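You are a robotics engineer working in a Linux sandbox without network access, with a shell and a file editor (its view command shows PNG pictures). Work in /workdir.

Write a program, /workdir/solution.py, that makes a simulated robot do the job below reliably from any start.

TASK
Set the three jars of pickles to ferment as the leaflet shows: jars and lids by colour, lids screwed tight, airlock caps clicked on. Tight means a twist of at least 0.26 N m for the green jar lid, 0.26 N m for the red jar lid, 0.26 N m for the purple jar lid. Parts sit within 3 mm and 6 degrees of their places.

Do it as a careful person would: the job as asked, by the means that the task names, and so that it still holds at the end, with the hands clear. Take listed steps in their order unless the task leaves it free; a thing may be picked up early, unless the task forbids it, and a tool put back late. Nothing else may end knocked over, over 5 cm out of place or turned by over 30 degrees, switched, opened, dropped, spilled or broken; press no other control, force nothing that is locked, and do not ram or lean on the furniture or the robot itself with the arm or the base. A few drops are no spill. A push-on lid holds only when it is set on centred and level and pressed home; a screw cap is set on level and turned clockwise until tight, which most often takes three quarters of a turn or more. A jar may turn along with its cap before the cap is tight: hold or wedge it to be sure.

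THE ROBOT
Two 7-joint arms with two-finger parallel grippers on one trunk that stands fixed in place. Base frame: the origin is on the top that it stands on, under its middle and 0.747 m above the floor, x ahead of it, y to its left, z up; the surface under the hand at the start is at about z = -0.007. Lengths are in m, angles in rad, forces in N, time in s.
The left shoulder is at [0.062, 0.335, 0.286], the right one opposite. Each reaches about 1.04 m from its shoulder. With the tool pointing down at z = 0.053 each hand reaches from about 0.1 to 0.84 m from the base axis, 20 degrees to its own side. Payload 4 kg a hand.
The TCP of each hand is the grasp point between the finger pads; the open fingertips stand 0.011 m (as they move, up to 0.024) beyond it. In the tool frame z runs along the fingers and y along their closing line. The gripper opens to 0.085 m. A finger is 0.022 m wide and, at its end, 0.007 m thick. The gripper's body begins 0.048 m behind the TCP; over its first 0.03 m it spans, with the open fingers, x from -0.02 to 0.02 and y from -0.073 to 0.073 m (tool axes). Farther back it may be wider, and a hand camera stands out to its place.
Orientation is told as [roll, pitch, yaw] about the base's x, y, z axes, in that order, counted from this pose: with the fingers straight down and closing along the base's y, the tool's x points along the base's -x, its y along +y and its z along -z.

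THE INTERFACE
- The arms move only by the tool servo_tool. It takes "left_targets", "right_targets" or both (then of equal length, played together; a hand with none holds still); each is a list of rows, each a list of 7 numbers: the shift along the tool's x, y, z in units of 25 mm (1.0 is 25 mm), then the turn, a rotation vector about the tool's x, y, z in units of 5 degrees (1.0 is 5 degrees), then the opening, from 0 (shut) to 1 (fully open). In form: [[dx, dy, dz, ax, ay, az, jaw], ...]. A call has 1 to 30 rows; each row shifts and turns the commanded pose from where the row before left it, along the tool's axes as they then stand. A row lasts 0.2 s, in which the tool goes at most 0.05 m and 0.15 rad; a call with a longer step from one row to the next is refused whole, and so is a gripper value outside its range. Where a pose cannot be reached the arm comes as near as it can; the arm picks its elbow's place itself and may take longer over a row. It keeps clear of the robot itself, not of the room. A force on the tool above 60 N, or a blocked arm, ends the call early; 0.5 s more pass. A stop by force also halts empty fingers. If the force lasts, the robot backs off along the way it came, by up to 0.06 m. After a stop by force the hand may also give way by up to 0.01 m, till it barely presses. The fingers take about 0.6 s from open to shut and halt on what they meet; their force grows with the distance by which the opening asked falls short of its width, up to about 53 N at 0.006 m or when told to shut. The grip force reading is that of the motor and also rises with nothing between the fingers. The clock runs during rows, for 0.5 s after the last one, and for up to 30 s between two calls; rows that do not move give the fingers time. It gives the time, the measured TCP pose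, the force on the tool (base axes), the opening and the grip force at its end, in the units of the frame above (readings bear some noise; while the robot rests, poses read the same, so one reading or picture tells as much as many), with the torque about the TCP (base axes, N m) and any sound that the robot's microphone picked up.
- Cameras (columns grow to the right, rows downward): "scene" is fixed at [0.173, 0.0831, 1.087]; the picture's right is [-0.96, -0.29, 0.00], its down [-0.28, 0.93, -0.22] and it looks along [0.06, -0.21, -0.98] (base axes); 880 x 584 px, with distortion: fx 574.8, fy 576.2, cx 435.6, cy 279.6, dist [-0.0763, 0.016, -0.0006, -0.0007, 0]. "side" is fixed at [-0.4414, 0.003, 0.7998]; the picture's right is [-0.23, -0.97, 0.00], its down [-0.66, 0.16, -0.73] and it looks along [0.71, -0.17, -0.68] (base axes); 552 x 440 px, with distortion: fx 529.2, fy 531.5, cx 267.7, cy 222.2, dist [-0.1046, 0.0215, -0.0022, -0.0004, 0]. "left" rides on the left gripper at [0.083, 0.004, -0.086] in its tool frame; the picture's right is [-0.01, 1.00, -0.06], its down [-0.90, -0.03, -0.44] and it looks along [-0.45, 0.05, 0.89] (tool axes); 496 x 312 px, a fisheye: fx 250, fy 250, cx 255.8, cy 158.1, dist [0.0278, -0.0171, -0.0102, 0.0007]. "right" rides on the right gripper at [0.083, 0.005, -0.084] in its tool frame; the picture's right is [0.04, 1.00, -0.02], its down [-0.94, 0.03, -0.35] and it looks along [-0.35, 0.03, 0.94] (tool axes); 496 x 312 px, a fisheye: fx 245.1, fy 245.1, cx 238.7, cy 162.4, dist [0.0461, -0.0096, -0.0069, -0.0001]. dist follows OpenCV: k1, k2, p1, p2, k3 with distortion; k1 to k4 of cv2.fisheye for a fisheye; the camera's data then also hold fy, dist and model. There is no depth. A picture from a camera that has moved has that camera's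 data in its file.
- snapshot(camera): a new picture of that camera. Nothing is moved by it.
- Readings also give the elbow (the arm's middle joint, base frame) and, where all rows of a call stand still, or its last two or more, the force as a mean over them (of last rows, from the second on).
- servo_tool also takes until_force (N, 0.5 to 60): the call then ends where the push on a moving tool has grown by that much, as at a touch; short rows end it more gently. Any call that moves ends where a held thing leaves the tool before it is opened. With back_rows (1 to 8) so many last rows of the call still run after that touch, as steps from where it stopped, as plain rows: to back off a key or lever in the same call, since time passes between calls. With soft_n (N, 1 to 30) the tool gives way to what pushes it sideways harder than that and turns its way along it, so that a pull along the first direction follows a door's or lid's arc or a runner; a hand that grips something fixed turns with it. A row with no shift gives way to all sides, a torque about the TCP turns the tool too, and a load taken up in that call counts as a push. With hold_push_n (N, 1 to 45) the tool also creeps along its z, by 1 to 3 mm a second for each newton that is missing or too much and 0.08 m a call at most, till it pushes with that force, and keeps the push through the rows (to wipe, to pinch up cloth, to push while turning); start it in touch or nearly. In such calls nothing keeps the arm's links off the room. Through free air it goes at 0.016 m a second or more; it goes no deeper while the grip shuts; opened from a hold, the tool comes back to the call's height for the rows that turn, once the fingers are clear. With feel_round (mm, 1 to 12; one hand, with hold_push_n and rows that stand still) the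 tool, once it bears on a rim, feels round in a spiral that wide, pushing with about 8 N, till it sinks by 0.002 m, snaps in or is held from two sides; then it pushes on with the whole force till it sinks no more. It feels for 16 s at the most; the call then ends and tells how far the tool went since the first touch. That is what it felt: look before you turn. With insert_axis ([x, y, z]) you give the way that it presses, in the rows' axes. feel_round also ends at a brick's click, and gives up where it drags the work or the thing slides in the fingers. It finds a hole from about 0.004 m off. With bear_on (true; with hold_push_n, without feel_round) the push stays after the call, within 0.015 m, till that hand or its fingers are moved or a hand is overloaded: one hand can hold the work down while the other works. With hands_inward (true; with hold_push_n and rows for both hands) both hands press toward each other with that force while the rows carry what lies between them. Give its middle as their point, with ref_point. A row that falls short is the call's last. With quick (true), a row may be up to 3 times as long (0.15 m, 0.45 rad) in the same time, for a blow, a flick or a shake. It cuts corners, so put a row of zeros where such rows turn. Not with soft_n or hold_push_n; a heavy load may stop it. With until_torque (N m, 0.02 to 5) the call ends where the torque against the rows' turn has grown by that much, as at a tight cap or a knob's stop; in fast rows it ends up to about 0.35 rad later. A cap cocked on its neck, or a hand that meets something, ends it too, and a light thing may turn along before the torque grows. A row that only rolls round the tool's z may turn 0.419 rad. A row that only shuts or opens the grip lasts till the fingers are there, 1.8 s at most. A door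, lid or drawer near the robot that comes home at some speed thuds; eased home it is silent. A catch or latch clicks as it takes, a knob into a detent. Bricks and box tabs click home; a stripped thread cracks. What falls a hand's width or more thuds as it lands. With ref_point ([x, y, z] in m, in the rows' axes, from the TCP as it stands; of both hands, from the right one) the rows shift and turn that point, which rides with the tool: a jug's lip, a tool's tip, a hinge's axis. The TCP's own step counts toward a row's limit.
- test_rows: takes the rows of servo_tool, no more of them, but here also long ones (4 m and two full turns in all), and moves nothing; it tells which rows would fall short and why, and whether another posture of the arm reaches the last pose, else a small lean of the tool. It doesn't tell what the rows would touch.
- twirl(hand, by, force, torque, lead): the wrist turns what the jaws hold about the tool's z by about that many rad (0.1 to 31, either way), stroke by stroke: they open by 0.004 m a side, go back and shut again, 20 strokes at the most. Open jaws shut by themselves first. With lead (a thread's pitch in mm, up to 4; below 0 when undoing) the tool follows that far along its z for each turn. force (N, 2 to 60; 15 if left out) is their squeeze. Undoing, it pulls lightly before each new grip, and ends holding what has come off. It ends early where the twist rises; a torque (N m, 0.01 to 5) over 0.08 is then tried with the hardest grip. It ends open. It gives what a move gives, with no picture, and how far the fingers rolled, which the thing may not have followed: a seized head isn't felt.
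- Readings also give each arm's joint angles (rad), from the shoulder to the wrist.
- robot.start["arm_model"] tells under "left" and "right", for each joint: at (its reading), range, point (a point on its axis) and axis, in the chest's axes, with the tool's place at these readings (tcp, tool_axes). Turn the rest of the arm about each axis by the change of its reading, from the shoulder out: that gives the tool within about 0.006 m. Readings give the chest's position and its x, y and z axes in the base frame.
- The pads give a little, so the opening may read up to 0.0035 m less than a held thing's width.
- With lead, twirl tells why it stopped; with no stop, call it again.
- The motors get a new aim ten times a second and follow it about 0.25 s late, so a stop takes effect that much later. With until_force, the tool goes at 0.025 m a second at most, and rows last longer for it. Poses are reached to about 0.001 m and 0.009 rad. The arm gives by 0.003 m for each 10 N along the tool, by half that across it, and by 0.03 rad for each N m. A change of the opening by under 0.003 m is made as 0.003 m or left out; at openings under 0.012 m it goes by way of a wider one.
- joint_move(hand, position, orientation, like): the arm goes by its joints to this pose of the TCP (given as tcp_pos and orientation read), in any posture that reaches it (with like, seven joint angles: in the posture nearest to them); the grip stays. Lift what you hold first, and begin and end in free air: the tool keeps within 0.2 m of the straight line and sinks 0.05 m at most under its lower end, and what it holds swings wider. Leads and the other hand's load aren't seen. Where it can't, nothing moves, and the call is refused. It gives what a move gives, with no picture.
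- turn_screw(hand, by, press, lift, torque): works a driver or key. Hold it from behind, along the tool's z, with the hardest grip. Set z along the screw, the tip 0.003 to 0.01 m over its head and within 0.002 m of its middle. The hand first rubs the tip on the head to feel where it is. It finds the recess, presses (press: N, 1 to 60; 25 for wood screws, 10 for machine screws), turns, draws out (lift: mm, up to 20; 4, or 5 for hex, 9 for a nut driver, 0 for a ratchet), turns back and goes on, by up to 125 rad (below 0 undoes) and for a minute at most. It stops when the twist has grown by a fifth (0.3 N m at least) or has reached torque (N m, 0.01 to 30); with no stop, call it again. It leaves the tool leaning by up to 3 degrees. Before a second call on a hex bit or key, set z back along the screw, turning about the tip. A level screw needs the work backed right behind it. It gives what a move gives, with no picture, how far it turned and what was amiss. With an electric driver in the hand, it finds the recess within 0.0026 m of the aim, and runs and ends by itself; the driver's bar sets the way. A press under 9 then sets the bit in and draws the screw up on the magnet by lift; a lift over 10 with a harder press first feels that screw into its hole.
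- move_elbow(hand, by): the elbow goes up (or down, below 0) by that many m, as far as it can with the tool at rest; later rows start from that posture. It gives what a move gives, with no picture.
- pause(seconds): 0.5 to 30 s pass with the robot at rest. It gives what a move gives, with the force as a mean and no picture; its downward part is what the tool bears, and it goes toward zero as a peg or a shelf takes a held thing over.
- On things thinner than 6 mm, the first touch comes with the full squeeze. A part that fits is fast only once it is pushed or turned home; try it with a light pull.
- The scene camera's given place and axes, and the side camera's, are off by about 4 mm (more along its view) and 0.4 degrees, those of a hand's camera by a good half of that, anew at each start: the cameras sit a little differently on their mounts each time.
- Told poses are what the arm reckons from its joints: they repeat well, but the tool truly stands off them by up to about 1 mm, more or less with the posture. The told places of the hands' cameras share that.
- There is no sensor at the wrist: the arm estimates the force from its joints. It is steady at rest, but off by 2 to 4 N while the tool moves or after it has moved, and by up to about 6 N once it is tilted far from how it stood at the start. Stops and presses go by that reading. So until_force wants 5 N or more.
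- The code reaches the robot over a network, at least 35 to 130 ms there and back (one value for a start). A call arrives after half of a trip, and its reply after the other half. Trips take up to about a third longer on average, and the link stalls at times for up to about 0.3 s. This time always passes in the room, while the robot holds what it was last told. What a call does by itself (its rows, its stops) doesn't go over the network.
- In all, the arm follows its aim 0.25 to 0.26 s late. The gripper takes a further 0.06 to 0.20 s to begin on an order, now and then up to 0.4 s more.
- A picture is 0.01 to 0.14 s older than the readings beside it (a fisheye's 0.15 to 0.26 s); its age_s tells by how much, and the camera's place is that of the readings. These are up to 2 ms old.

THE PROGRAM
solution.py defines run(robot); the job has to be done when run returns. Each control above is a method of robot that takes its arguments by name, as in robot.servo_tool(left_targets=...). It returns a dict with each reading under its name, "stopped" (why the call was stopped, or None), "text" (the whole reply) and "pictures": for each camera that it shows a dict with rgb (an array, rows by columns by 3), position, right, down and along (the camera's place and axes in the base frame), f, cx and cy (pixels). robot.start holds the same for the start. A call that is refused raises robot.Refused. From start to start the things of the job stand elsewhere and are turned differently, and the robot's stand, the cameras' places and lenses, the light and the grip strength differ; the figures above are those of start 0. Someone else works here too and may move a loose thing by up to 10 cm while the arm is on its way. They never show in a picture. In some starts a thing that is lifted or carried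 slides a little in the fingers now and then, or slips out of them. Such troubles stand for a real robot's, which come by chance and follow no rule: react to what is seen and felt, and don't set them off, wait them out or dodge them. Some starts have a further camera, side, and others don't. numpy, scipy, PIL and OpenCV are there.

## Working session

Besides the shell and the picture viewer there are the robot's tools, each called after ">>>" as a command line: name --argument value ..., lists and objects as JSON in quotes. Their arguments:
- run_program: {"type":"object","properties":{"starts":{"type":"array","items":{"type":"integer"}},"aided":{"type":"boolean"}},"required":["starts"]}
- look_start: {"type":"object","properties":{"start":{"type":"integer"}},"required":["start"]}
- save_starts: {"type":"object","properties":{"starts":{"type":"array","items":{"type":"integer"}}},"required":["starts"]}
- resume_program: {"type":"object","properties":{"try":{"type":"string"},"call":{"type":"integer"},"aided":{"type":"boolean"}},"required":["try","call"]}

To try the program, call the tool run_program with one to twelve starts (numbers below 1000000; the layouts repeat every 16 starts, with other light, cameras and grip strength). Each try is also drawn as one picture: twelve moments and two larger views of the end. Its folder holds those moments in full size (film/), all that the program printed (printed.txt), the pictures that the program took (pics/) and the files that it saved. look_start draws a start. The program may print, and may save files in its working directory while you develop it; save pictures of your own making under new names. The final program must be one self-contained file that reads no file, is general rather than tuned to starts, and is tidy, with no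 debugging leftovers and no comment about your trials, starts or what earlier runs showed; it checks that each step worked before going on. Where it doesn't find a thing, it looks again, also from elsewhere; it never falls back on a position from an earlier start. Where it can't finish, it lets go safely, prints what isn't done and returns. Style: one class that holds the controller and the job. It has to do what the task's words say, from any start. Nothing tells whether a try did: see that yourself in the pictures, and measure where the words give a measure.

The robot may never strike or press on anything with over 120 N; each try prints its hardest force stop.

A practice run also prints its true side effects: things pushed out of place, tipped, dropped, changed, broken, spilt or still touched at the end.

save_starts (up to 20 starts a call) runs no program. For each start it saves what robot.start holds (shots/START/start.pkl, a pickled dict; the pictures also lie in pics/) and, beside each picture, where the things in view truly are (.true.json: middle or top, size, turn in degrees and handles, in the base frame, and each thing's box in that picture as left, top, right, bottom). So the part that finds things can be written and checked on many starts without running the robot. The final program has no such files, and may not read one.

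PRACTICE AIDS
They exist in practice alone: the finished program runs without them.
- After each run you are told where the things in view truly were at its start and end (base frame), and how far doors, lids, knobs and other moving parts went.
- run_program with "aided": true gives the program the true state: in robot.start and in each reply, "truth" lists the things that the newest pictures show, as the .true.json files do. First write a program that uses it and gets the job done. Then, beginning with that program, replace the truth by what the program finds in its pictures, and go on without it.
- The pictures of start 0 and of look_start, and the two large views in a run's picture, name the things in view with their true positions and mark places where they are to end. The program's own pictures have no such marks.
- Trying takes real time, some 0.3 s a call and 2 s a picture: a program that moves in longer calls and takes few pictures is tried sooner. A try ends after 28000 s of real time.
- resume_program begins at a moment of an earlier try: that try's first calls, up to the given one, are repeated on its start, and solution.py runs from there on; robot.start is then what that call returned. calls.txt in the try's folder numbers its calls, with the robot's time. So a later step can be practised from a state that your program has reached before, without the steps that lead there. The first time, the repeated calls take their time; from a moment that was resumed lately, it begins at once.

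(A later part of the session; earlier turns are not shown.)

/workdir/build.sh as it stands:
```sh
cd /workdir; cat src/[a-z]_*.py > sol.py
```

```bash
cd /workdir && cat src/g_job*; cat x_flip.py; cat mk.sh; cat dev.py
```

```text
# ---------------------------------------------------------------- the job

def require(condition, trouble):
    if not condition:
        raise RuntimeError(trouble)


class PickleBatch:
    """Controls both arms and does the job."""

    def __init__(self, robot):
        self.robot, self.now = robot, robot.start
        self.hands = [Record(name=name, arm=arm_model(robot.start, name), mount=np.zeros(6), opening=FULL_OPEN,
                             home=None, rest=None, load=None, outline=None) for name in ("left", "right")]
        for hand in self.hands:
            hand.aim = self.pose(hand)
        self.hand = self.hands[0]
        self.trunk = trunk_solids([hand.arm for hand in self.hands])
        self.crate = self.leaflet = None
        self.loose, self.stacks, self.tried = [], [], []
        self.snaps, self.unsure = 0, True
        self.survey_shifts = itertools.cycle([0 * X, *circle(0.06, 0.0, 5)[:, :3]])

    # ------------------------------------------------------------ moving

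    def pose(self, hand=None):
        name = (hand or self.hand).name
        return (np.array(self.now[name + "_tcp_pos"]),
                Rotation.from_euler("xyz", self.now[name + "_orientation"]).as_matrix() @ TOOL_DOWN)

    def joints(self, hand=None):
        return np.array(self.now[(hand or self.hand).name + "_joint angles"])

    def width(self):
        return self.now[self.hand.name + "_grip_width"]

    def servo(self, p=None, R=None, speed=0.15, rest=0, **options):
        """Moves the working hand straight to a pose; tells whether it got there."""
        hand = self.hand
        start, axes = hand.aim
        p, R = start if p is None else p, axes if R is None else R
        swing = rotvec(axes.T @ R)
        count = int(np.clip(np.ceil(max(length(p - start) / (0.2 * speed), length(swing) / 0.12)), 1, 30 - rest))
        jaw = float(np.clip(hand.opening / FULL_OPEN, 0, 1))
        rows = [np.r_[(p - start) @ axes @ turn(swing * i / count) / (0.025 * count), np.degrees(swing) / (5 * count),
                      jaw].tolist() for i in range(count)]
        self.now = self.robot.servo_tool(**{hand.name + "_targets": rows + [[0.0] * 6 + [jaw]] * rest}, **options)
        self.snaps += "snap" in self.now["text"]
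        arrived = not self.now["stopped"] and "as far as the arm can" not in self.now["text"]
        hand.aim = (p, R) if arrived and "hold_push_n" not in options else self.pose()
        return arrived

    def glide(self, p, R=None, speed=0.15):
        require(self.servo(p, R, speed), self.now["stopped"] or "the hand did not get there")

    def creep(self, p, R):
        """Moves slowly and gives up where the hand keeps touching something on the way."""
        require(any(self.servo(p, R, until_force=7) for _ in range(3)), "something is in the hand's way")

    def set_jaws(self, opening):
        self.hand.opening = opening
        self.servo(rest=1)

    def lower(self, p, force=8):
        """Lowers the tool until it bears with this force, and tells how far it ends above p.

        A stop short of p counts only when the next try gets no deeper.
        """
        for _ in range(6):
            before = self.pose()[0][2]
            self.servo(p - (0.004 + GIVE * force) * Z, speed=0.012, until_force=force)
            height = self.pose()[0][2]
            if height < p[2] + MM or height > before - 0.7 * MM:
                break
        return height - p[2]

    def parts(self):
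        return [part for stack in self.stacks for part in stack.parts]

    def obstacles(self, hand, but=()):
        """The solids that this hand keeps clear of, the table aside."""
        crate = self.crate
        behind = max(0.36, *((other.arm.shoulder - crate.p) @ crate.R[:, 1] + 0.085 for other in self.hands))
        walls = [solid(crate.p + crate.R @ centre, np.ones(3), crate.R) for centre in ((0, behind + 1, 0), (1.6, 0, 0))]
        others = [body for other in self.hands if other is not hand
                  for body in arm_solids(other.arm, other.rest if other is self.hand else self.joints(other))]
        return (walls + padded(others, 0.02) + padded(self.trunk, 0.008) + padded(solids_of(self.leaflet), 0.006)
                + all_solids(thing for thing in [crate, *self.loose, *self.parts()] if not among(thing, but)))

    def way_to(self, p, R):
        """The postures that take the working hand to a pose, over the things on the table, or []."""
        hand, path = self.hand, []
        goal = postures(hand.arm, p[None], R[None])[0][0]
        balls, solids = tool_balls(self.width(), hand.load), self.obstacles(hand)
        for gap, floor in ((0.018, 0.065 if hand.load else 0.135), (0.008, 0.065), (-0.001, 0.065)):
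            path = path or route(hand.arm, self.joints(), goal, balls, solids, gap, self.crate.p[2] + floor)
        return path

    def travel(self, p, R):
        hand, path = self.hand, self.way_to(p, R)
        require(path, "there is no free way for the arm")
        for a, b in zip(path, path[1:]):
            for joints in np.linspace(a, b, 2 + int(np.abs(b - a)[:6].max()))[1:]:
                at = forward(hand.arm, joints)
                angles = Rotation.from_matrix(at.R @ TOOL_DOWN).as_euler("xyz")
                self.now = self.robot.joint_move(hand=hand.name, position=at.p.tolist(), orientation=angles.tolist(),
                                                 like=joints.tolist())
                hand.aim = self.pose() if self.now["stopped"] else (at.p, at.R)
                require(not self.now["stopped"], self.now["stopped"])

    def draw_back(self, shift):
        hand = self.hand
        self.servo(hand.aim[0] + 0.2 * (hand.arm.shoulder - hand.aim[0]) * (X + Y) + 0.04 * Z + shift, speed=0.08)

    def park(self):
        """Folds the working arm up over its own shoulder, always alike and with its camera away from the work."""
        hand, arm = self.hand, self.hand.arm
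        if hand.home is None:
            swing, spin = grid(ticks(0.3, 0.15), ticks(2.4, 0.4)).T
            p = arm.shoulder + np.c_[0.08 * np.cos(swing), 0.08 * np.sin(swing), np.full(len(swing), 0.13)]
            R = tool_axes(swing + spin + np.pi, 0 * spin)
            gaps = clearance(arm, postures(arm, p, R)[0], tool_balls(FULL_OPEN), self.obstacles(hand))
            choice = (np.minimum(gaps, 0.04) + 0.1 * length(p + 0.1 * R[:, :, 0] - 0.2 * X)).argmax()
            hand.home = p[choice], R[choice]
        self.travel(*hand.home)
        hand.rest = self.joints()

    def use(self, hand):
        if hand is not self.hand:
            self.park()
            self.hand = hand

    # ------------------------------------------------------------ looking

    def look(self, camera=None):
        """A new view, from the working hand unless another camera is named, with that hand's fingers masked out."""
        camera = camera or self.hand.name
        self.now = self.robot.pause(seconds=0.5)
        view = make_view(self.robot.snapshot(camera=camera)["pictures"][camera])
        for hand in self.hands:
            if hand.name == camera:
                p, view.tool_R = self.pose(hand)
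                view = remounted(view, hand.mount)
                fingers = hand_balls(self.now[hand.name + "_grip_width"])
                fingers = fingers[fingers[:, 3] < 0.02]
                hide_balls(view, p + fingers[:, :3] @ view.tool_R.T, fingers[:, 3])
        return view

    def look_far(self, camera):
        """The same with the rest of the robot masked out as well."""
        arms = [body for hand in self.hands if hand.name != camera for body in arm_solids(hand.arm, self.joints(hand))]
        return masked(self.look(camera), self.trunk + arms)

    def viewpoint(self, hand, target, span, yaw=None):
        """The tool's pose for a view of target from this far, at about this yaw or else near the present posture."""
        yaws, leans = np.radians(grid(ALL_ROUND, [-15, 0, 15, 30, 45])).T
        R = tool_axes(yaws, leans)
        p = target - R @ (EYE + span * unit(np.array([-0.25, 0, 1])))
        clutter = solid(self.crate.p, (2, 2, 0.125))
        costs = approach_costs(hand.arm, [p], R, tool_balls(FULL_OPEN), self.obstacles(hand) + [clutter], -1)
        joints = postures(hand.arm, p, R)[0]
        costs += 4 * leans ** 2 + 2 * np.maximum(abs(joints[:, 0]) - 1.6, 0)
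        way = 0.1 * length(joints - self.joints(hand)) if yaw is None else 2 * wrap(yaws - yaw) ** 2
        choice = (costs + way).argmin()
        return Record(cost=costs[choice], p=p[choice], R=R[choice], spin=joints[choice, 6])

    def views_from(self, points):
        """Views from those of these viewpoints that the working hand can get to."""
        views = []
        for point in points:
            if np.isfinite(point.cost) and self.way_to(point.p, point.R):
                self.travel(point.p, point.R)
                views.append(self.look_far(self.hand.name))
        return views

    def find_crate(self):
        """Finds the crate and the leaflet, with the hands drawn further back and up at each new try."""
        for _ in range(4):
            views = [self.look_far(camera) for camera in ("scene", "right", "left")]
            crate = best(find_crate(view) for view in views)
            if crate.score > 0.5:
                self.crate, self.leaflet = crate, find_leaflet(views, crate)
                return views
            for self.hand in self.hands:
                self.draw_back(0)
        raise RuntimeError("the crate was not found")

    def touch_crate(self):
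        """The table's height, as felt on the floor of the pocket nearest to the working arm."""
        crate, hand = self.crate, self.hand
        spot = min(placed(crate, [(x * CRATE.pitch, 0, CRATE.floor) for x in (-1, 0, 1)]),
                   key=lambda point: abs(length(point - hand.arm.shoulder) - 0.55)) + fingertip(0) * Z
        R = tool_axes(np.radians(np.arange(0, 360, 15)), np.zeros(24))
        stops = [np.tile(spot + rise * Z, (24, 1)) for rise in (0, 0.05, 0.14)]
        R = R[(approach_costs(hand.arm, stops, R, tool_balls(0), self.obstacles(hand, [crate]), -1)
               + np.abs(R[:, :, 1] @ crate.R[:, 1])).argmin()]
        self.set_jaws(0)
        self.travel(spot + 0.14 * Z, R)
        self.glide(spot + 0.02 * Z, R, speed=0.08)
        require(self.lower(spot - 0.02 * Z, 6) > 0, "the crate's floor was not felt")
        self.servo(hand.aim[0] - 1.5 * MM * Z, rest=1)
        height = crate.p[2] + self.pose()[0][2] - spot[2]
        self.glide(spot + 0.04 * Z)
        self.set_jaws(FULL_OPEN)
        return height

    def calibrate(self):
        """Measures the crate and how the working hand's camera sits, from views all round and by touch."""
        hand = self.hand
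        yaws = heading(self.crate.R[:, 0]) + np.radians(ALONG + ACROSS)
        points = [self.viewpoint(hand, self.crate.p, 0.26, yaw) for yaw in yaws]
        views = self.views_from(sorted(points, key=lambda point: point.spin))
        require(views, "the crate can't be seen from near")
        self.crate = measure_crate(views, self.crate)
        self.crate.p[2] = self.touch_crate()
        views.append(self.look())
        self.glide(hand.aim[0] + 0.1 * Z)
        self.crate = measure_crate(views, self.crate, height_known=True)
        hand.mount = self.crate.mount
        return [remounted(view, hand.mount) for view in views[:-1]]

    def survey(self):
        """Views of the whole table from both hands, each time from other places."""
        views, shift = [], next(self.survey_shifts)
        targets = [self.crate.p + self.crate.R @ (shift + [u, v * (-1) ** row - 0.02, 0])
                   for row, u in enumerate(ticks(0.38, 0.19)) for v in ticks(0.18, 0.18)]
        costs = np.array([[self.viewpoint(hand, target, 0.35).cost + 0.2 * length(target - hand.arm.shoulder)
                           for target in targets] for hand in self.hands])
        for hand, own in sorted(zip(self.hands, costs), key=lambda pair: pair[0] is not self.hand):
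            self.use(hand)
            self.set_jaws(FULL_OPEN)
            views += [] if hand.mount.any() else self.calibrate()
            views += self.views_from(self.viewpoint(hand, target, 0.35)
                                     for target in itertools.compress(targets, own <= np.minimum(costs.min(0), 10)))
        return views

    def take_stock(self):
        """Lists the loose things anew, and looks again from elsewhere if a part is missing."""
        views = []
        for _ in range(2):
            views += self.survey()
            self.leaflet = fit(views, self.leaflet, [0.01, 0.01, 0.005, 0, 0, 0.03, 0.03], widths=(10, 6, 4, 3))
            self.loose = find_loose(views, self.crate, [self.leaflet, *self.parts()])
            if sum(thing.kind in HOLDS for thing in self.loose + self.parts()) == len(HOLDS) * len(COLOURS):
                break
        self.unsure = False

    def unhidden(self, view, thing):
        """The view with all that stands in front of a thing masked out."""
        depth = length((thing.p - view.p)[:2]) if thing.kind != "crate" else np.inf
        return masked(view, all_solids(other for other in self.loose + self.parts()
                                       if top_of(other) > thing.p[2] + 0.015
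                                       and length((other.p - view.p)[:2]) < depth - 0.01))

    def measure(self, views, thing, reach, swing):
        load = solids_of(self.carried()) if self.hand.load else []
        return measure([masked(self.unhidden(view, thing), load) for view in views], thing, reach, swing)

    def carried(self):
        return in_base_axes(self.hand.load, *self.pose())

    def holding(self):
        return self.hand.load is not None and abs(self.width() - width_of(self.hand.load)) < 3.5 * MM

    def check_load(self):
        """Makes sure that the load is still held and follows it where it has slid; gives the view."""
        hand, view = self.hand, self.look()
        require(self.holding(), "it is no longer in the fingers")
        before = in_base_axes(hand.outline or hand.load, *self.pose())
        seen = measure_held(self.unhidden(view, before), before, settled=hand.outline is not None)
        if hand.outline is None:
            hand.outline = in_tool_axes(seen, *self.pose())
        elif length(seen.p - before.p) > 1.8 * MM and seen.support > 0.72 * before.support:
            for held in (hand.load, hand.outline):
                held.p = held.p + (seen.p - before.p) @ view.tool_R
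        return view

    # ------------------------------------------------------------ picking and putting down

    def set_down_costs(self, hand, load, p, R, but=(), rise=0.06):
        """How cramped it is to bring a load down to each of these poses, and the tool's poses there."""
        p, R = tool_pose(load, p, R)
        stops = [p, p + rise / 2 * Z, p + rise * Z, aside(p + rise * Z, R)]
        balls = tool_balls(width_of(load) + 0.014)
        return approach_costs(hand.arm, stops, R, balls, self.obstacles(hand, but), self.crate.p[2] - 0.01), p, R
< truncated lines 288-488 >
...en > 0.2:
            base.p = np.r_[seen.p[:2], base.p[2]]
            base.R = seen.R
        return axes

    def insert(self, stack):
        """Lowers the load into its seat until it rests there, and lets go."""
        hand, kind = self.hand, self.hand.load.kind
        for _ in range(3):
            axes = self.sight_seat(stack)
            seat = self.seat_of(kind, stack)
            p, R = tool_pose(hand.load, seat.p + (seat.depth + 0.012) * Z, axes)
            self.glide(np.r_[p[:2], hand.aim[0][2]], R)
            self.glide(p, R, speed=0.08)
            self.check_load()
            p, R = tool_pose(hand.load, seat.p, axes)
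            self.glide(p + (seat.depth + 0.005) * Z, R, speed=0.03)
            short = self.lower(p)
            if short > 0.45 * seat.depth and self.holding():
                self.servo(rest=2, hold_push_n=10, feel_round=3 if kind == "cap" else 5,
                           insert_axis=(-Z @ hand.aim[1]).tolist())
                p = np.r_[hand.aim[0][:2], p[2]]
                short = self.lower(p)
            if 2 * MM < short < 0.8 * seat.depth:
                short = self.lower(p, 18)
            if short < 0.45 * seat.depth or not self.holding():
                return self.let_go()
            self.glide(hand.aim[0] + 0.06 * Z, speed=0.05)
        raise RuntimeError("it does not go in")

    def inspect(self, seat):
        """Looks at a part's place from above; gives the part if it sits there."""
        hand = self.hand
        R = tool_axes(np.radians(ALL_ROUND), np.zeros(len(ALL_ROUND)))
        over = np.tile(np.r_[seat.p[:2], max(self.hover_height(seat), self.crate.p[2] + 0.165)], (len(R), 1))
        balls, solids = tool_balls(FULL_OPEN), self.obstacles(hand)
        costs = approach_costs(hand.arm, [over, aside(over, R, 0.05)], R, balls, solids, -1)
        choice = (costs + 0.3 * length(postures(hand.arm, over, R)[0] - self.joints())).argmin()
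        self.travel(aside(over, R, 0.05)[choice], R[choice])
        part = self.measure([self.look()], seat, 0.004, 90 if seat.kind == "cap" else 6)
        self.glide(np.r_[seat.p[:2], over[0, 2]])
        if part.support < 0.5 or length((part.p - seat.p)[:2]) > 3 * MM:
            return None
        return changed(part, p=np.r_[part.p[:2], seat.p[2]])

    def screw_tight(self, lid):
        hand = self.hand
        lid.hold = HOLDS["lid"][0]
        self.set_jaws(width_of(lid) + 0.014)
        self.creep(grasp_place(lid, TOOL_DOWN), hand.aim[1])
        hand.load, hand.outline = in_tool_axes(lid, *self.pose()), None
        rolled = 0.0
        for _ in range(3):
            self.now = self.robot.twirl(hand=hand.name, by=13, force=25, torque=TWIST, lead=3)
            hand.aim, hand.opening = self.pose(), self.width()
            rolled += abs(self.now["fingers rolled"])
            tight = "torque asked" in self.now["text"]
            if tight:
                break
        if tight and rolled < np.pi:
            self.now = self.robot.twirl(hand=hand.name, by=-rolled - 1, force=50, lead=-3)
            hand.aim = self.pose()
            self.set_jaws(0)
            raise RuntimeError("it sits cocked on the neck")
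        self.let_go()
        require(tight, "it did not get tight")
        lid.p = lid.p - (LID.tight - LID.rests) * lid.scale * MM * Z

    def press_home(self, part, force):
        """Presses on a part's top with the fingertips; tells how far it then stands above its place."""
        self.set_jaws(0.013)
        over = self.hand.aim[0]
        proud = self.lower(np.r_[part.p[:2], top_of(part) + fingertip(0.013)], force)
        self.glide(over, speed=0.08)
        return proud

    def fasten(self, part):
        if part.kind == "lid":
            self.screw_tight(part)
        if part.kind == "airlock":
            require(any(self.press_home(part, force) < 2.5 * MM for force in (20, 40)), "it does not go home")
        if part.kind == "cap":
            for force in (32, 46):
                if not self.snaps:
                    self.press_home(part, force)
            require(self.snaps, "it did not click")

    def move_aside(self, plan):
        if self.pick(plan):
            self.put_down()

    def fetch(self, kind, stack):
        """Brings a loose part to the stack, by way of a free spot or after clearing round it where need be."""
        for _ in range(7):
            things = [thing for thing in self.loose if thing.kind == kind and thing.colour in (None, stack.colour)]
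            require(things, "it was not found")
            plan = self.plan_pick(things, stack)
            if np.isinf(plan.cost):
                self.move_aside(self.plan_pick([other for other in self.loose if other.kind in HOLDS and any(
                    0 < length(other.p - thing.p) < 0.13 and self.grasp_options(thing, [other]) for thing in things)]))
            elif self.pick(plan):
                if plan.direct:
                    return self.insert(stack)
                if overturned(plan.thing):
                    self.hand_over(HOLDS[kind][0])
                self.put_down(stack)
        raise RuntimeError("it can't be taken in a way that leads to its place")

    def make_room(self):
        """Moves those parts away from the crate that the jars would box in."""
        jars = [thing for thing in self.loose if thing.kind == "jar"]
        filled = all_solids(self.seat_of("jar", stack) for stack in self.stacks)
        for thing in list(self.loose):
            if thing.kind in ("jar", "stand") or distance(thing.p, filled) > 0.08:
                continue
            now, later = (min([option.cost for option in options], default=np.inf)
                          for options in (self.grasp_options(thing), self.grasp_options(thing, jars, filled)))
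            if later > max(now + 0.5, 2.5):
                plan = self.plan_pick([thing])
                if np.isfinite(plan.cost):
                    self.move_aside(plan)

    def install(self, kind, stack, again):
        """Brings the stack's next part, unless an earlier go has left it in place, and fastens it."""
        if self.unsure:
            self.empty_hand()
        part = self.inspect(self.seat_of(kind, stack)) if again else None
        if not part:
            if self.unsure:
                self.take_stock()
            if kind == "jar":
                self.make_room()
            self.snaps = 0
            self.fetch(kind, stack)
            part = self.inspect(self.seat_of(kind, stack))
        require(part, "it does not sit in its place")
        self.fasten(part)
        stack.parts.append(part)

    # ------------------------------------------------------------ the whole job

    def attempt(self, what, step, *arguments):
        """Runs a step and tells whether it went well; a trouble is reported."""
        try:
            step(*arguments)
        except (RuntimeError, self.robot.Refused) as trouble:
            print(f"{what}: {trouble}")
            self.unsure = True
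            return False
        return True

    def empty_hand(self):
        """Sets down what the working hand holds, on a free spot if it can, and draws the hand up from the work."""
        hand = next((other for other in self.hands if other.load), self.hand)
        self.use(hand)
        for _ in range(3):
            if self.holding():
                self.servo(hand.aim[0] + 0.05 * Z, speed=0.05)
                self.attempt(f"setting the {hand.load.kind} down", self.put_down)
        if self.holding():
            self.lower(np.r_[hand.aim[0][:2], self.crate.p[2]])
        if hand.load:
            self.let_go()
        self.servo(backed_off(*hand.aim, max(hand.aim[0][2] + 0.01, self.crate.p[2] + 0.12)), speed=0.08)

    def prepare(self):
        views = self.find_crate()
        for self.hand in self.hands:
            self.draw_back(-0.04 * self.crate.R[:, 1])
        for self.hand in self.hands[::-1]:
            self.park()
        self.leaflet = find_leaflet(views[1:] + [self.look_far("scene")], self.crate)
        self.stacks = [Record(colour=colour, place=CRATE.pitch * (i - 1), parts=[])
                       for i, colour in enumerate(self.crate.colours)]

    def withdraw(self):
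        self.empty_hand()
        self.park()

    def work(self):
        if any(self.attempt("getting ready", self.prepare) for _ in range(2)):
            for _, (stage, kind), stack, go in itertools.product(range(2), enumerate(HOLDS), self.stacks, range(5)):
                if len(stack.parts) == stage:
                    self.attempt(f"{stack.colour} jar, {kind}", self.install, kind, stack, go > 0)
            self.attempt("withdrawing", self.withdraw)
        done = {stack.colour: len(stack.parts) for stack in self.stacks}
        for colour in COLOURS:
            left = list(HOLDS)[done.get(colour, 0):]
            print(f"{colour} jar: " + ("not done: " + ", ".join(left) if left else "done"))


def run(robot):
    PickleBatch(robot).work()

_prepare=PickleBatch.prepare
def prepare(s):
    _prepare(s);s.take_stock()
    def flip(kind,n):
        things=[t for t in s.loose if t.kind==kind and t.R[2,2]>.9]
        keep=HOLDS[kind];HOLDS[kind]=keep[:1]
        plan=s.plan_pick(things);HOLDS[kind]=keep
        if not s.pick(plan): return
        if kind!='press':
            h=s.hand;spin=about(Z,heading(h.load.R[1])-np.pi/2)
            if kind=='lid': h.load.R=h.load.R@spin;h.outline.R=h.outline.R@spin
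        s.hand_over(HOLDS[kind][n]);s.put_down()
    for kind,n in (('cap',1),('lid',1),('press',2)):
        if not s.attempt('flip '+kind,flip,kind,n): s.empty_hand()
    tr('FLIPPED',s.robot.n)
    s.unsure=True
Dev.prepare=prepare
cd /workdir; sh build.sh; (cat sol.py; echo "TRUTH=$1"; cat dev.py $2) > solution.py; python3 -c "import solution"


# ---- development wrapper
import pickle, sys, traceback, time
np.set_printoptions(precision=1, suppress=True, linewidth=200)
KIND={'cucumber pickle jar':('jar','green'),'pepper pickle jar':('jar','red'),'cabbage pickle jar':('jar','purple'),'pickle press':('press',None),'airlock':('airlock',None),'airlock cap':('cap',None),'green jar lid':('lid','green'),'red jar lid':('lid','red'),'purple jar lid':('lid','purple'),'airlock stand':('stand',None)}
SH=dict(jar=JAR,press=PRESS,airlock=AIRLOCK,cap=CAP,lid=LID,stand=STAND,crate=CRATE)
DEBUG=[];TR=[];VIEWS=[];EV=[]
_print=print
def print(*a): TR.append('!! '+' '.join(map(str,a)));_print(*a)
def tr(*a): TR.append(' '.join(map(str,a)))
class Spy:
    def __init__(s,r): s.r=r;s.start=r.start;s.Refused=r.Refused;s.n=0
    def __getattr__(s,name):
        def f(**k):
            try: x=getattr(s.r,name)(**k)
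            except s.Refused as e: tr('REFUSED',name,e,{a:np.round(b,3).tolist() for a,b in k.items() if a in('position','like')});raise
            s.n+=1
            if name=='snapshot': s.snap=x;return x
            if name=='test_rows': tr(s.n,name,x['text'][:300]);return x
            h=k.get('hand') or ('left' if 'left_targets' in k else 'right' if 'right_targets' in k else s.job.hand.name)
            ex=[l.split('; the commanded')[0][:220] for l in x['text'].split('\n') if not l.startswith(('t:','left_','right_','chest','stopped:')) and 'allow a turn' not in l]
            if name!='pause' or ex: tr(f"  {s.n} t{x['t']} {name[:5]} {h[0]}",np.array(x[h+'_tcp_pos'])*1e3,'F',np.array(x[h+'_wrist_force']),'w%.1f'%(x[h+'_grip_width']*1e3),*[f'{a}={b}' for a,b in k.items() if np.isscalar(b) and a!='hand'],*(['dq%.2f'%np.abs(np.subtract(k['like'],x[h+'_joint angles'])).max()] if 'like' in k else []),*ex)
            return x
        return f
def desc(t,truth=None):
    c=placed(t,SH[t.kind].top/2*Z);s=f"{t.kind} {c*1e3} tilt{np.degrees(t.R[:2,2])} yaw{np.degrees(heading(t.R[:,0])):.1f} sc{getattr(t,'apparent',t.scale):.3f} su{getattr(t,'support',0):.2f} se{getattr(t,'seen',0):.2f}"
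    T=[x for x in truth or [] if KIND.get(x['name'],[0])[0]==t.kind]
    if T: x=min(T,key=lambda x:length(x['centre']-c));s+=f" | err{(c-x['centre'])*1e3} tilt{x['tilt']} yaw{x['yaw']}"
    return s
def logged(name):
    g=globals()[name]
    def f(views,thing,*a,**k):
        r=g(views,thing,*a,**k)
        if sys._getframe(1).f_code.co_name=='examined': return r
        vs=views if isinstance(views,list) else [views]
        EV.append((name,sys._getframe(2+(name=='measure_held')).f_code.co_name.replace('measure_closely','pick'),[(v.id,np.packbits(v.free>0)) for v in vs],thing,a,r))
        tr('   ',name,len(EV)-1,[v.id for v in vs],desc(r,VIEWS[vs[-1].id]['truth']),'moved',(r.p-thing.p)*1e3,*(['mount',r.mount*1e3] if name=='measure_crate' else []));return r
    globals()[name]=f
for n in('measure','measure_held','measure_crate'): logged(n)
_find_loose=find_loose
def find_loose(views,crate,fixed):
    EV.append(('detect',[(v.id,v.p,v.R) for v in views],crate,fixed[0],[Record(parts=pickle.loads(pickle.dumps(fixed[1:])))]))
    out=_find_loose(views,crate,fixed)
    for o in out: tr('    found',o.colour,desc(o,[t for v in views for t in VIEWS[v.id]['truth'] or []]),'score%.2f'%o.score)
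    return out
class Dev(PickleBatch):
    def look(s,camera=None):
        v=super().look(camera);c=camera or s.hand.name;x=s.robot.snap;v.id=len(VIEWS)
        VIEWS.append(dict(view={k:a for k,a in vars(v).items() if k not in('tone','free')},free=np.packbits(v.free>0),png=cv2.imencode('.png',x['pictures'][c]['rgb'])[1],truth=x.get('truth'),cam=c,tag=sys._getframe(1).f_code.co_name+'<'+sys._getframe(2).f_code.co_name,pose=s.pose(),mount=s.hand.mount,call=s.robot.n))
        return v
    def look_far(s,c):
        v=super().look_far(c);VIEWS[v.id]['free']=np.packbits(v.free>0);return v
    def pick(s,p):
        if np.isinf(p.cost): return super().pick(p)
        tr('PICK',p.thing.kind,p.thing.colour,p.thing.p*1e3,p.hand.name,"lean%.0f/%.0f"%(lean_of(p.R),lean_of(p.load.R)),'cost%.1f'%p.cost,'direct' if p.direct else 'DETOUR');return super().pick(p)
    def lower(s,*a,**k):
        r=super().lower(*a,**k);tr('    short %.1f'%(r*1e3),sys._getframe(1).f_code.co_name,*a[1:]);return r
    def check_load(s):
        b=changed(s.hand.load);v=super().check_load();a=s.hand.load
        tr('    LOAD' if a.p is b.p else '    SLID %s %s'%((a.p-b.p)*1e3,np.degrees(rotvec(a.R@b.R.T))),desc(s.carried(),VIEWS[v.id]['truth']));return v
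    def inspect(s,seat):
        r=super().inspect(seat);tr('    INSPECT',seat.kind,r and (r.p-seat.p)*1e3);return r
def run(robot):
    spy=Spy(robot);job=spy.job=Dev(spy);t=time.process_time()
    try: job.work()
    except Exception: print(traceback.format_exc()[-900:])
    finally:
        open('trace.txt','w').write('\n'.join(TR)+'\n');pickle.dump((VIEWS,EV),open('log.pkl','wb'))
        _print('parts',[len(k.parts) for k in job.stacks],'calls',spy.n,'pics',len(VIEWS),'cpu %.0f'%(time.process_time()-t))

_route=route
def route(*a):
    r=_route(*a)
    if not r: tr('!! no route',a[-2:])
    return r
```

```bash
cd /workdir && sed -n 280,495p src/g_job*
```

```text
    # ------------------------------------------------------------ picking and putting down

    def set_down_costs(self, hand, load, p, R, but=(), rise=0.06):
        """How cramped it is to bring a load down to each of these poses, and the tool's poses there."""
        p, R = tool_pose(load, p, R)
        stops = [p, p + rise / 2 * Z, p + rise * Z, aside(p + rise * Z, R)]
        balls = tool_balls(width_of(load) + 0.014)
        return approach_costs(hand.arm, stops, R, balls, self.obstacles(hand, but), self.crate.p[2] - 0.01), p, R

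    def seat_options(self, hand, load, stack, but=()):
        yaws = np.radians({"jar": ALONG + ACROSS, "press": ALONG}.get(load.kind, ALL_ROUND))
        return self.set_down_costs(hand, load, self.seat_of(load.kind, stack).p, about(Z, yaws) @ self.crate.R,
                                   [*stack.parts, *but])

    def spot_options(self, hand, load, but=()):
        """The same for the freest spots of the table, with the load standing or lying as it did before."""
        spots = self.crate.p + grid(ticks(0.36, 0.03), np.arange(-0.27, 0.15, 0.03), [0.0]) @ self.crate.R.T
        free = np.minimum(distance(spots + 0.01 * Z, self.obstacles(hand, but)), 0.1)
        ease = free - 0.3 * np.maximum(abs(length((spots - hand.arm.shoulder)[:, :2]) - 0.5) - 0.1, 0)
        spot, yaw = grid(np.argsort(-ease)[:24], np.arange(0, 360, 30)).T
        stance = about(Z, np.radians(yaw)) @ load.hold.stance
        rise = resting(load, load.hold.stance, 0 * Z).p * Z
        costs, p, R = self.set_down_costs(hand, load, spots[spot] + rise, stance, but, HOVER)
        return np.where(free[spot] > 0.055, costs + 20 * (0.1 - ease[spot]), np.inf), p, R

    def hover_height(self, thing):
        return max(self.crate.p[2] + HOVER, top_of(thing) + 0.025) + 0.015

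    def grasp_options(self, thing, but=(), more=()):
        """The holds by which either hand can take a thing, with some things gone and more solids there."""
        options = []
        for hand, hold, spare in itertools.product(self.hands, holds_of(thing), (0.018, 0.009)):
            held = changed(thing, hold=hold)
            yaw, lean = np.radians(grid(hold.yaws, ticks(15 if overturned(thing) else 55, 5))).T
            R = about(thing.R[:, 2], hold.roll) @ tool_axes(yaw + heading(thing.R[:, 0]), lean)
            p = grasp_place(held, R)
            hover, opening = backed_off(p, R, self.hover_height(thing)), width_of(held) + spare
            solids = [*self.obstacles(hand, [thing, *but]), *more]
            costs = approach_costs(hand.arm, np.linspace(p, hover, 4), R, tool_balls(opening), solids, self.crate.p[2])
            costs += 2 * (distance(np.linspace(p + R @ EYE, solids_of(thing)[0].p, 12), solids).min(0) < 0)
            costs += 0.3 * (lean != 0) + 3 * lean ** 2 + 0.5 * (spare < 0.01) + (hold.lean < 0)
            costs += 0.3 * (hand is not self.hand) + (thing.kind == "jar") * np.abs(wrap(yaw, np.pi / 2))
            for past in self.tried:
                costs += (length(past.thing.p - thing.p) < 0.01) * (length((R - past.R).reshape(-1, 9)) < 0.8)
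            options += [Record(cost=costs[i], thing=thing, hand=hand, opening=opening, hover=hover[i], R=R[i],
                               load=in_tool_axes(held, p[i], R[i]))
                        for i in np.argsort(costs)[:40] if np.isfinite(costs[i])]
        return options

    def plan_pick(self, things, stack=None):
        """The easiest hold of any of these things that leads to the stack, or else to a free spot."""
        choice = Record(cost=np.inf)
        for option in sorted((one for thing in things for one in self.grasp_options(thing)), key=lambda one: one.cost):
            hand, load, but = option.hand, option.load, [option.thing]
            onward = detour = np.inf
            if stack and lean_of(load.R) <= load.hold.lean and option.cost + 0.2 < choice.cost:
                onward = (lean_of(load.R) / 30) ** 2 + self.seat_options(hand, load, stack, but)[0].min()
            if onward > DETOUR and option.cost + DETOUR + 0.5 < choice.cost:
                detour = DETOUR + self.spot_options(hand, load, but)[0].min()
            if option.cost + min(onward, detour) < choice.cost:
                choice = changed(option, cost=option.cost + min(onward, detour), direct=onward < detour)
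        return choice

    def hover_over(self, plan):
        """Brings the open hand over the thing that it is to take, and gives that thing as seen on the way."""
        self.use(plan.hand)
        self.set_jaws(plan.opening)
        shifts = np.array([-0.04, -0.02, 0.04, 0] if plan.thing.kind == "jar" else [0.06, 0.03, -0.03, 0])
        lookouts = aside(plan.hover, plan.R, shifts[:, None])
        costs = approach_costs(plan.hand.arm, np.linspace(lookouts, plan.hover, 3), np.tile(plan.R, (4, 1, 1)),
                               tool_balls(plan.opening), self.obstacles(plan.hand), self.crate.p[2])
        self.travel(lookouts[(costs + np.arange(4)).argmin()], plan.R)
        views = [self.look()]
        self.glide(plan.hover, plan.R)
        views.append(self.look())
        seen = measure_closely([self.unhidden(view, plan.thing) for view in views], plan.thing)
        require(seen.support > 0.5 and seen.seen > 0.25, "it is not where it was")
        return changed(seen, hold=plan.load.hold)

    def grip(self, thing, p, R):
        """Brings the open fingers round a thing and shuts them."""
        hand = self.hand
        self.creep(p, R)
        self.set_jaws(0)
        hand.load, hand.outline = in_tool_axes(thing, self.pose()[0], R), None
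        hand.load.p[1] = 0
        require(self.holding(), "the fingers did not close on it")

    def pick(self, plan):
        """Takes a thing up and tells so, unless it is seen to lie in a way that calls for a new plan."""
        require(np.isfinite(plan.cost), "no hand can take it")
        self.tried.append(plan)
        thing, seen = plan.thing, self.hover_over(plan)
        swing = seen.R @ thing.R.T
        thing.p, thing.R = seen.p, seen.R
        R = plan.R if seen.hold.yaws == ALL_ROUND and swing[2, 2] > 0 else swing @ plan.R
        if length(rotvec(R @ plan.R.T)) > 0.3:
            return False
        p = grasp_place(seen, R)
        hover = backed_off(p, R, plan.hover[2])
        self.glide(backed_off(p, R, hover[2] - 0.01), R)
        self.grip(seen, p, R)
        self.loose = [other for other in self.loose if other is not thing]
        self.check_load()
        lift = (0.02 if thing.kind == "airlock" else 0.006) * Z
        self.glide(p + lift, speed=0.05)
        self.glide(hover + lift, speed=0.1)
        self.check_load()
        return True

    def meetings(self, taker, hold):
        """Ways to offer the load in free air so that the taker gets this hold on it, with the fingers crosswise."""
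        giver, load, balls = self.hand, self.hand.load, tool_balls(FULL_OPEN)
        poses = grid([0.25, 0.35, 0.45], ticks(0.3, 0.1), [0.3, 0.4], ticks(0.75, 0.15), [1.2, 1.5], ticks(3, 1))
        p, (yaw, lean, spin) = poses[:, :3], poses[:, 3:].T
        R = tool_axes(yaw + heading(giver.arm.shoulder - taker.arm.shoulder), lean) @ about(Z, spin)
        offering = approach_costs(giver.arm, [p], R, balls, self.obstacles(giver), 0.2)
        offered, wanted = in_base_axes(load, p, R), changed(load, p=0 * Z, R=hold.stance, hold=hold)
        for axes in tool_axes(heading(hold.stance @ load.R[1]) + np.radians(ALONG), np.zeros(2)):
            taken = in_tool_axes(wanted, grasp_place(wanted, axes), axes)
            at, way = tool_pose(taken, offered.p, offered.R)
            stops = [at, at - STAND_OFF * way[:, :, 2]]
            costs = offering + approach_costs(taker.arm, stops, way, balls, self.obstacles(taker), 0.2)
            yield Record(score=-costs.min(), p=p[costs.argmin()], R=R[costs.argmin()], taken=taken)

    def hand_over(self, hold):
        """Passes the load to the other hand, which takes it by this hold; the hand that ends empty is parked."""
        holder, empty = giver, taker = sorted(self.hands, key=lambda hand: hand is not self.hand)
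        meeting = best(self.meetings(taker, hold))
        require(np.isfinite(meeting.score), "the hands can't meet to turn it over")
        self.travel(meeting.p, meeting.R)
        self.check_load()
        thing = changed(self.carried(), hold=hold)
        p, R = tool_pose(meeting.taken, thing.p, thing.R)
        try:
            self.hand = taker
            self.set_jaws(width_of(thing) + 0.018)
            self.travel(p - STAND_OFF * R[:, 2], R)
            self.glide(p - 0.04 * R[:, 2])
            self.grip(thing, p, R)
            holder, empty = taker, giver
        finally:
            self.hand, empty.load = empty, None
            self.set_jaws(FULL_OPEN)
            self.hand = taker
            self.servo(taker.aim[0] - STAND_OFF * taker.aim[1][:, 2], speed=0.08)
            self.hand = empty
            self.use(holder)
        self.check_load()

    def let_go(self):
        """Opens the fingers just clear of the load and draws them off it."""
        hand = self.hand
        thing = self.carried()
        self.set_jaws(max(self.width(), width_of(thing)) + (0.005 if thing.kind == "press" else 0.014))
        hand.load = None
        self.glide(backed_off(*hand.aim, self.hover_height(thing)), speed=0.08)

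    def put_down(self, stack=None):
        """Sets the load on a free spot of the table, if a stack is given on one from which it gets there well."""
        hand = self.hand
        costs, places, axes = self.spot_options(hand, hand.load)
        require(np.isfinite(costs.min()), "there is no free spot for it")
        rated = []
        for i in np.argsort(costs)[:np.isfinite(costs).sum()]:
            thing = in_base_axes(hand.load, places[i], axes[i])
            onward = self.plan_pick([thing], stack).cost if stack else 0.0
            rated.append(changed(thing, score=-costs[i] - 2 * onward))
            if onward < 1 or len(rated) > (80 if aslant(thing) else 12):
                break
        thing = best(rated)
        self.travel(*tool_pose(hand.load, thing.p + HOVER * Z, thing.R))
        self.check_load()
        p, R = tool_pose(hand.load, thing.p, thing.R)
        self.loose.append(thing)
        self.creep(p + 0.012 * Z, R)
        require(self.lower(p) < 4 * MM, "the spot is not free")
        self.let_go()

    # ------------------------------------------------------------ assembling

    def seat_of(self, kind, stack):
        """A stack's next part as it comes to rest there, with how deep it is in by then and in which part."""
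        crate, size = self.crate, self.crate.scale * MM
        seat = Record(kind=kind, colour=stack.colour if kind in ("jar", "lid") else None, R=crate.R, scale=crate.scale)
        if kind == "jar":
            return changed(seat, p=placed(crate, (stack.place, 0, CRATE.floor)), depth=(CRATE.top - CRATE.floor) * size)
        base, top, depth = {"press": (0, JAR.top, JAR.top - JAR.filling), "lid": (0, JAR.top, LID.rests),
                            "airlock": (2, LID.top, AIRLOCK.seat), "cap": (3, AIRLOCK.top, CAP.seat)}[kind]
        return changed(seat, p=placed(stack.parts[base], (top - depth) * Z), depth=depth * size, base=stack.parts[base])

    def sight_seat(self, stack):
        """Brings the load beside its seat and measures both; gives the axes that the load is to have."""
        hand = self.hand
        costs, p, R = self.seat_options(hand, hand.load, stack)
        require(np.isfinite(costs.min()), "the hand can't bring it to its place like this")
        costs += 0.05 * length(postures(hand.arm, p, R)[0] - self.joints())
        p, R = p[costs.argmin()], R[costs.argmin()]
        axes = R @ hand.load.R
        lookout = aside(p + 0.06 * Z, R)
        load = np.vstack([skin(body) for body in solids_of(hand.load)]) @ R.T
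        for _ in range(10):
            if distance(lookout + load, self.obstacles(hand)).min() < 0.016:
                lookout = lookout + 0.015 * Z
        self.travel(lookout, R)
        view = self.check_load()
        base = self.crate if hand.load.kind == "jar" else self.seat_of(hand.load.kind, stack).base
        seen = self.measure([view], base, 0.002, 0)
        if seen.support > 0.55 and seen.seen > 0.2:
            base.p = np.r_[seen.p[:2], base.p[2]]
            base.R = seen.R
        return axes

    def insert(self, stack):
        """Lowers the load into its seat until it rests there, and lets go."""
        hand, kind = self.hand, self.hand.load.kind
```

```bash
cd /workdir && cat build.sh ed.py fake.py; ls src; awk 'length>120{print FILENAME": "FNR": "length}' src/*; python3 -m pyflakes sol.py 2>&1 | head
```

```text
cd /workdir; cat src/[a-z]_*.py > sol.py
def sub(f,a,b,n=1):
    f='/workdir/src/'+f+'.py' if '.' not in f else f
    s=open(f).read();assert s.count(a)>=1 and (n==0 or s.count(a)==n),(f,s.count(a),a);open(f,'w').write(s.replace(a,b))
def cut(f,a,b,new):
    f='/workdir/src/'+f+'.py' if '.' not in f else f
    s=open(f).read();i=s.index(a);j=s.index(b,i+1) if b else len(s);open(f,'w').write(s[:i]+new+s[j:])
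from dv import *;from tr import truth
class Fake:
    class Refused(Exception): pass
    def __init__(s,st):
        s.start=st;s.now={k:v for k,v in st.items() if k!='pictures'};s.now.update(stopped=None,text='torque asked snap')
        s.A={h:arm_model(st,h) for h in('left','right')};s.n=0;s.jm=0
    def put(s,h,p,R,q=None):
        Q,room=postures(s.A[h],p[None],R[None])
        if room[0]<.02 and q is None: print('   !! room',room,Q)
        s.now[h+'_tcp_pos']=p;s.now[h+'_orientation']=Rotation.from_matrix(R@TOOL_DOWN).as_euler('xyz');s.now[h+'_joint angles']=Q[0] if q is None else q
    def servo_tool(s,**k):
        h='left' if 'left_targets' in k else 'right';p=np.array(s.now[h+'_tcp_pos']);R=Rof(s.now[h+'_orientation']);s.n+=1
        for r in np.array(k[h+'_targets']): assert length(r[:3])<2;p=p+R@r[:3]*.025;R=R@turn(np.radians(r[3:6]*5))
        s.put(h,p,R);s.now[h+'_grip_width']=r[6]*.085;return dict(s.now)
    def joint_move(s,hand,position,orientation,like): s.jm+=1;s.put(hand,np.array(position),Rof(orientation),like);return dict(s.now)
    def pause(s,**k): return dict(s.now)
    def twirl(s,**k): return dict(s.now,**{'fingers rolled':7})
class T(PickleBatch):
    def look(s,c=None): return None
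    look_far=look
    def width(s): return width_of(s.hand.load) if s.hand.load and s.hand.opening==0 else super().width()
    def measure(s,v,t,*a): return changed(t,support=1,seen=1,score=1)
    def check_load(s): pass
    def unhidden(s,v,t): return v
    def lower(s,p,f=0): s.servo(p);return 0
    def calibrate(s):
        for k in range(4):
            v=s.viewpoint(s.hand,s.crate.p,.26,heading(s.crate.R[:,0])+k*np.pi/2)
            if np.isfinite(v.cost): s.travel(v.p,v.R)
            else: s.out.append('nocal')
        return []
    def take_stock(s):
        if FULL: s.out.append(f'sv{len(s.survey())}')
        s.loose=s.loose or s.T;s.unsure=False
    def pick(s,p):
        if np.isfinite(p.cost): s.out.append(f"{p.thing.kind[0]}{p.hand.name[0].upper()}{lean_of(p.R):.0f}{'' if p.direct else '*'}:{p.cost:.1f}")
        return super().pick(p)
import sol;sol.print=lambda s:s.endswith(': done') or print('  ',s);FULL=1;sol.measure_closely=lambda v,t:changed(t,support=1,seen=1,score=1)
def world(i):
    c,l,_=pickle.load(open(f'v/w{i+16 if i==11 else i}.pkl','rb'))
    tt={(t['name'],*np.round(t['centre'][:2],3)):t for t in truth(i)}
    Th=true_things(tt.values(),c.scale)
    for t in true_things(truth((i+16)%32),c.scale):
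        if all(length((t.p-o.p)[:2])>.04 for o in Th if o.kind==t.kind): Th.append(t)
    for t in Th:
        t.p[2]=c.p[2]
        if t.kind=='airlock' and distance(t.p+.005*Z,[b for o in Th if o.kind=='stand' for b in solids_of(changed(o,p=np.r_[o.p[:2],c.p[2]]))])<0: t.p[2]+=.006
        if t.tilt>45: t.R=about(Z,heading(c.R[:,0])+(np.pi/2 if t.p[0]>.68 else 0))@about(X,np.pi/2);t.p=t.p+Z*.0135-t.R[:,2]*.026
    return c,l,Th
if __name__=='__main__':
  for i in map(int,sys.argv[1:]):
    st=pickle.load(open(f'shots/{i}/start.pkl','rb'));r=Fake(st);j=T(r);j.out=[];t=time.time()
    j.crate,j.leaflet,j.T=world(i)
    def prep():
        for j.hand in j.hands: j.draw_back(-.04*j.crate.R[:,1])
        for j.hand in j.hands[::-1]: j.park()
        j.stacks=[Record(colour=c,place=102*(k-1),parts=[]) for k,c in enumerate(COLOURS)]
    j.prepare=prep
    try: j.work()
    except RuntimeError as e: print('ERR',e)
    print(i,len(j.T),'%.0fs'%(time.time()-t),r.n,r.jm,*j.out,flush=True)
a_head.py
b_view.py
c_outline.py
d_find.py
e_arm.py
f_plan.py
g_job.py
src/d_find.py: 75: 123
src/d_find.py: 82: 127
src/d_find.py: 166: 121
src/e_arm.py: 62: 123
src/e_arm.py: 129: 133
src/e_arm.py: 131: 136
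src/f_plan.py: 118: 123
python3.13: No module named pyflakes
```

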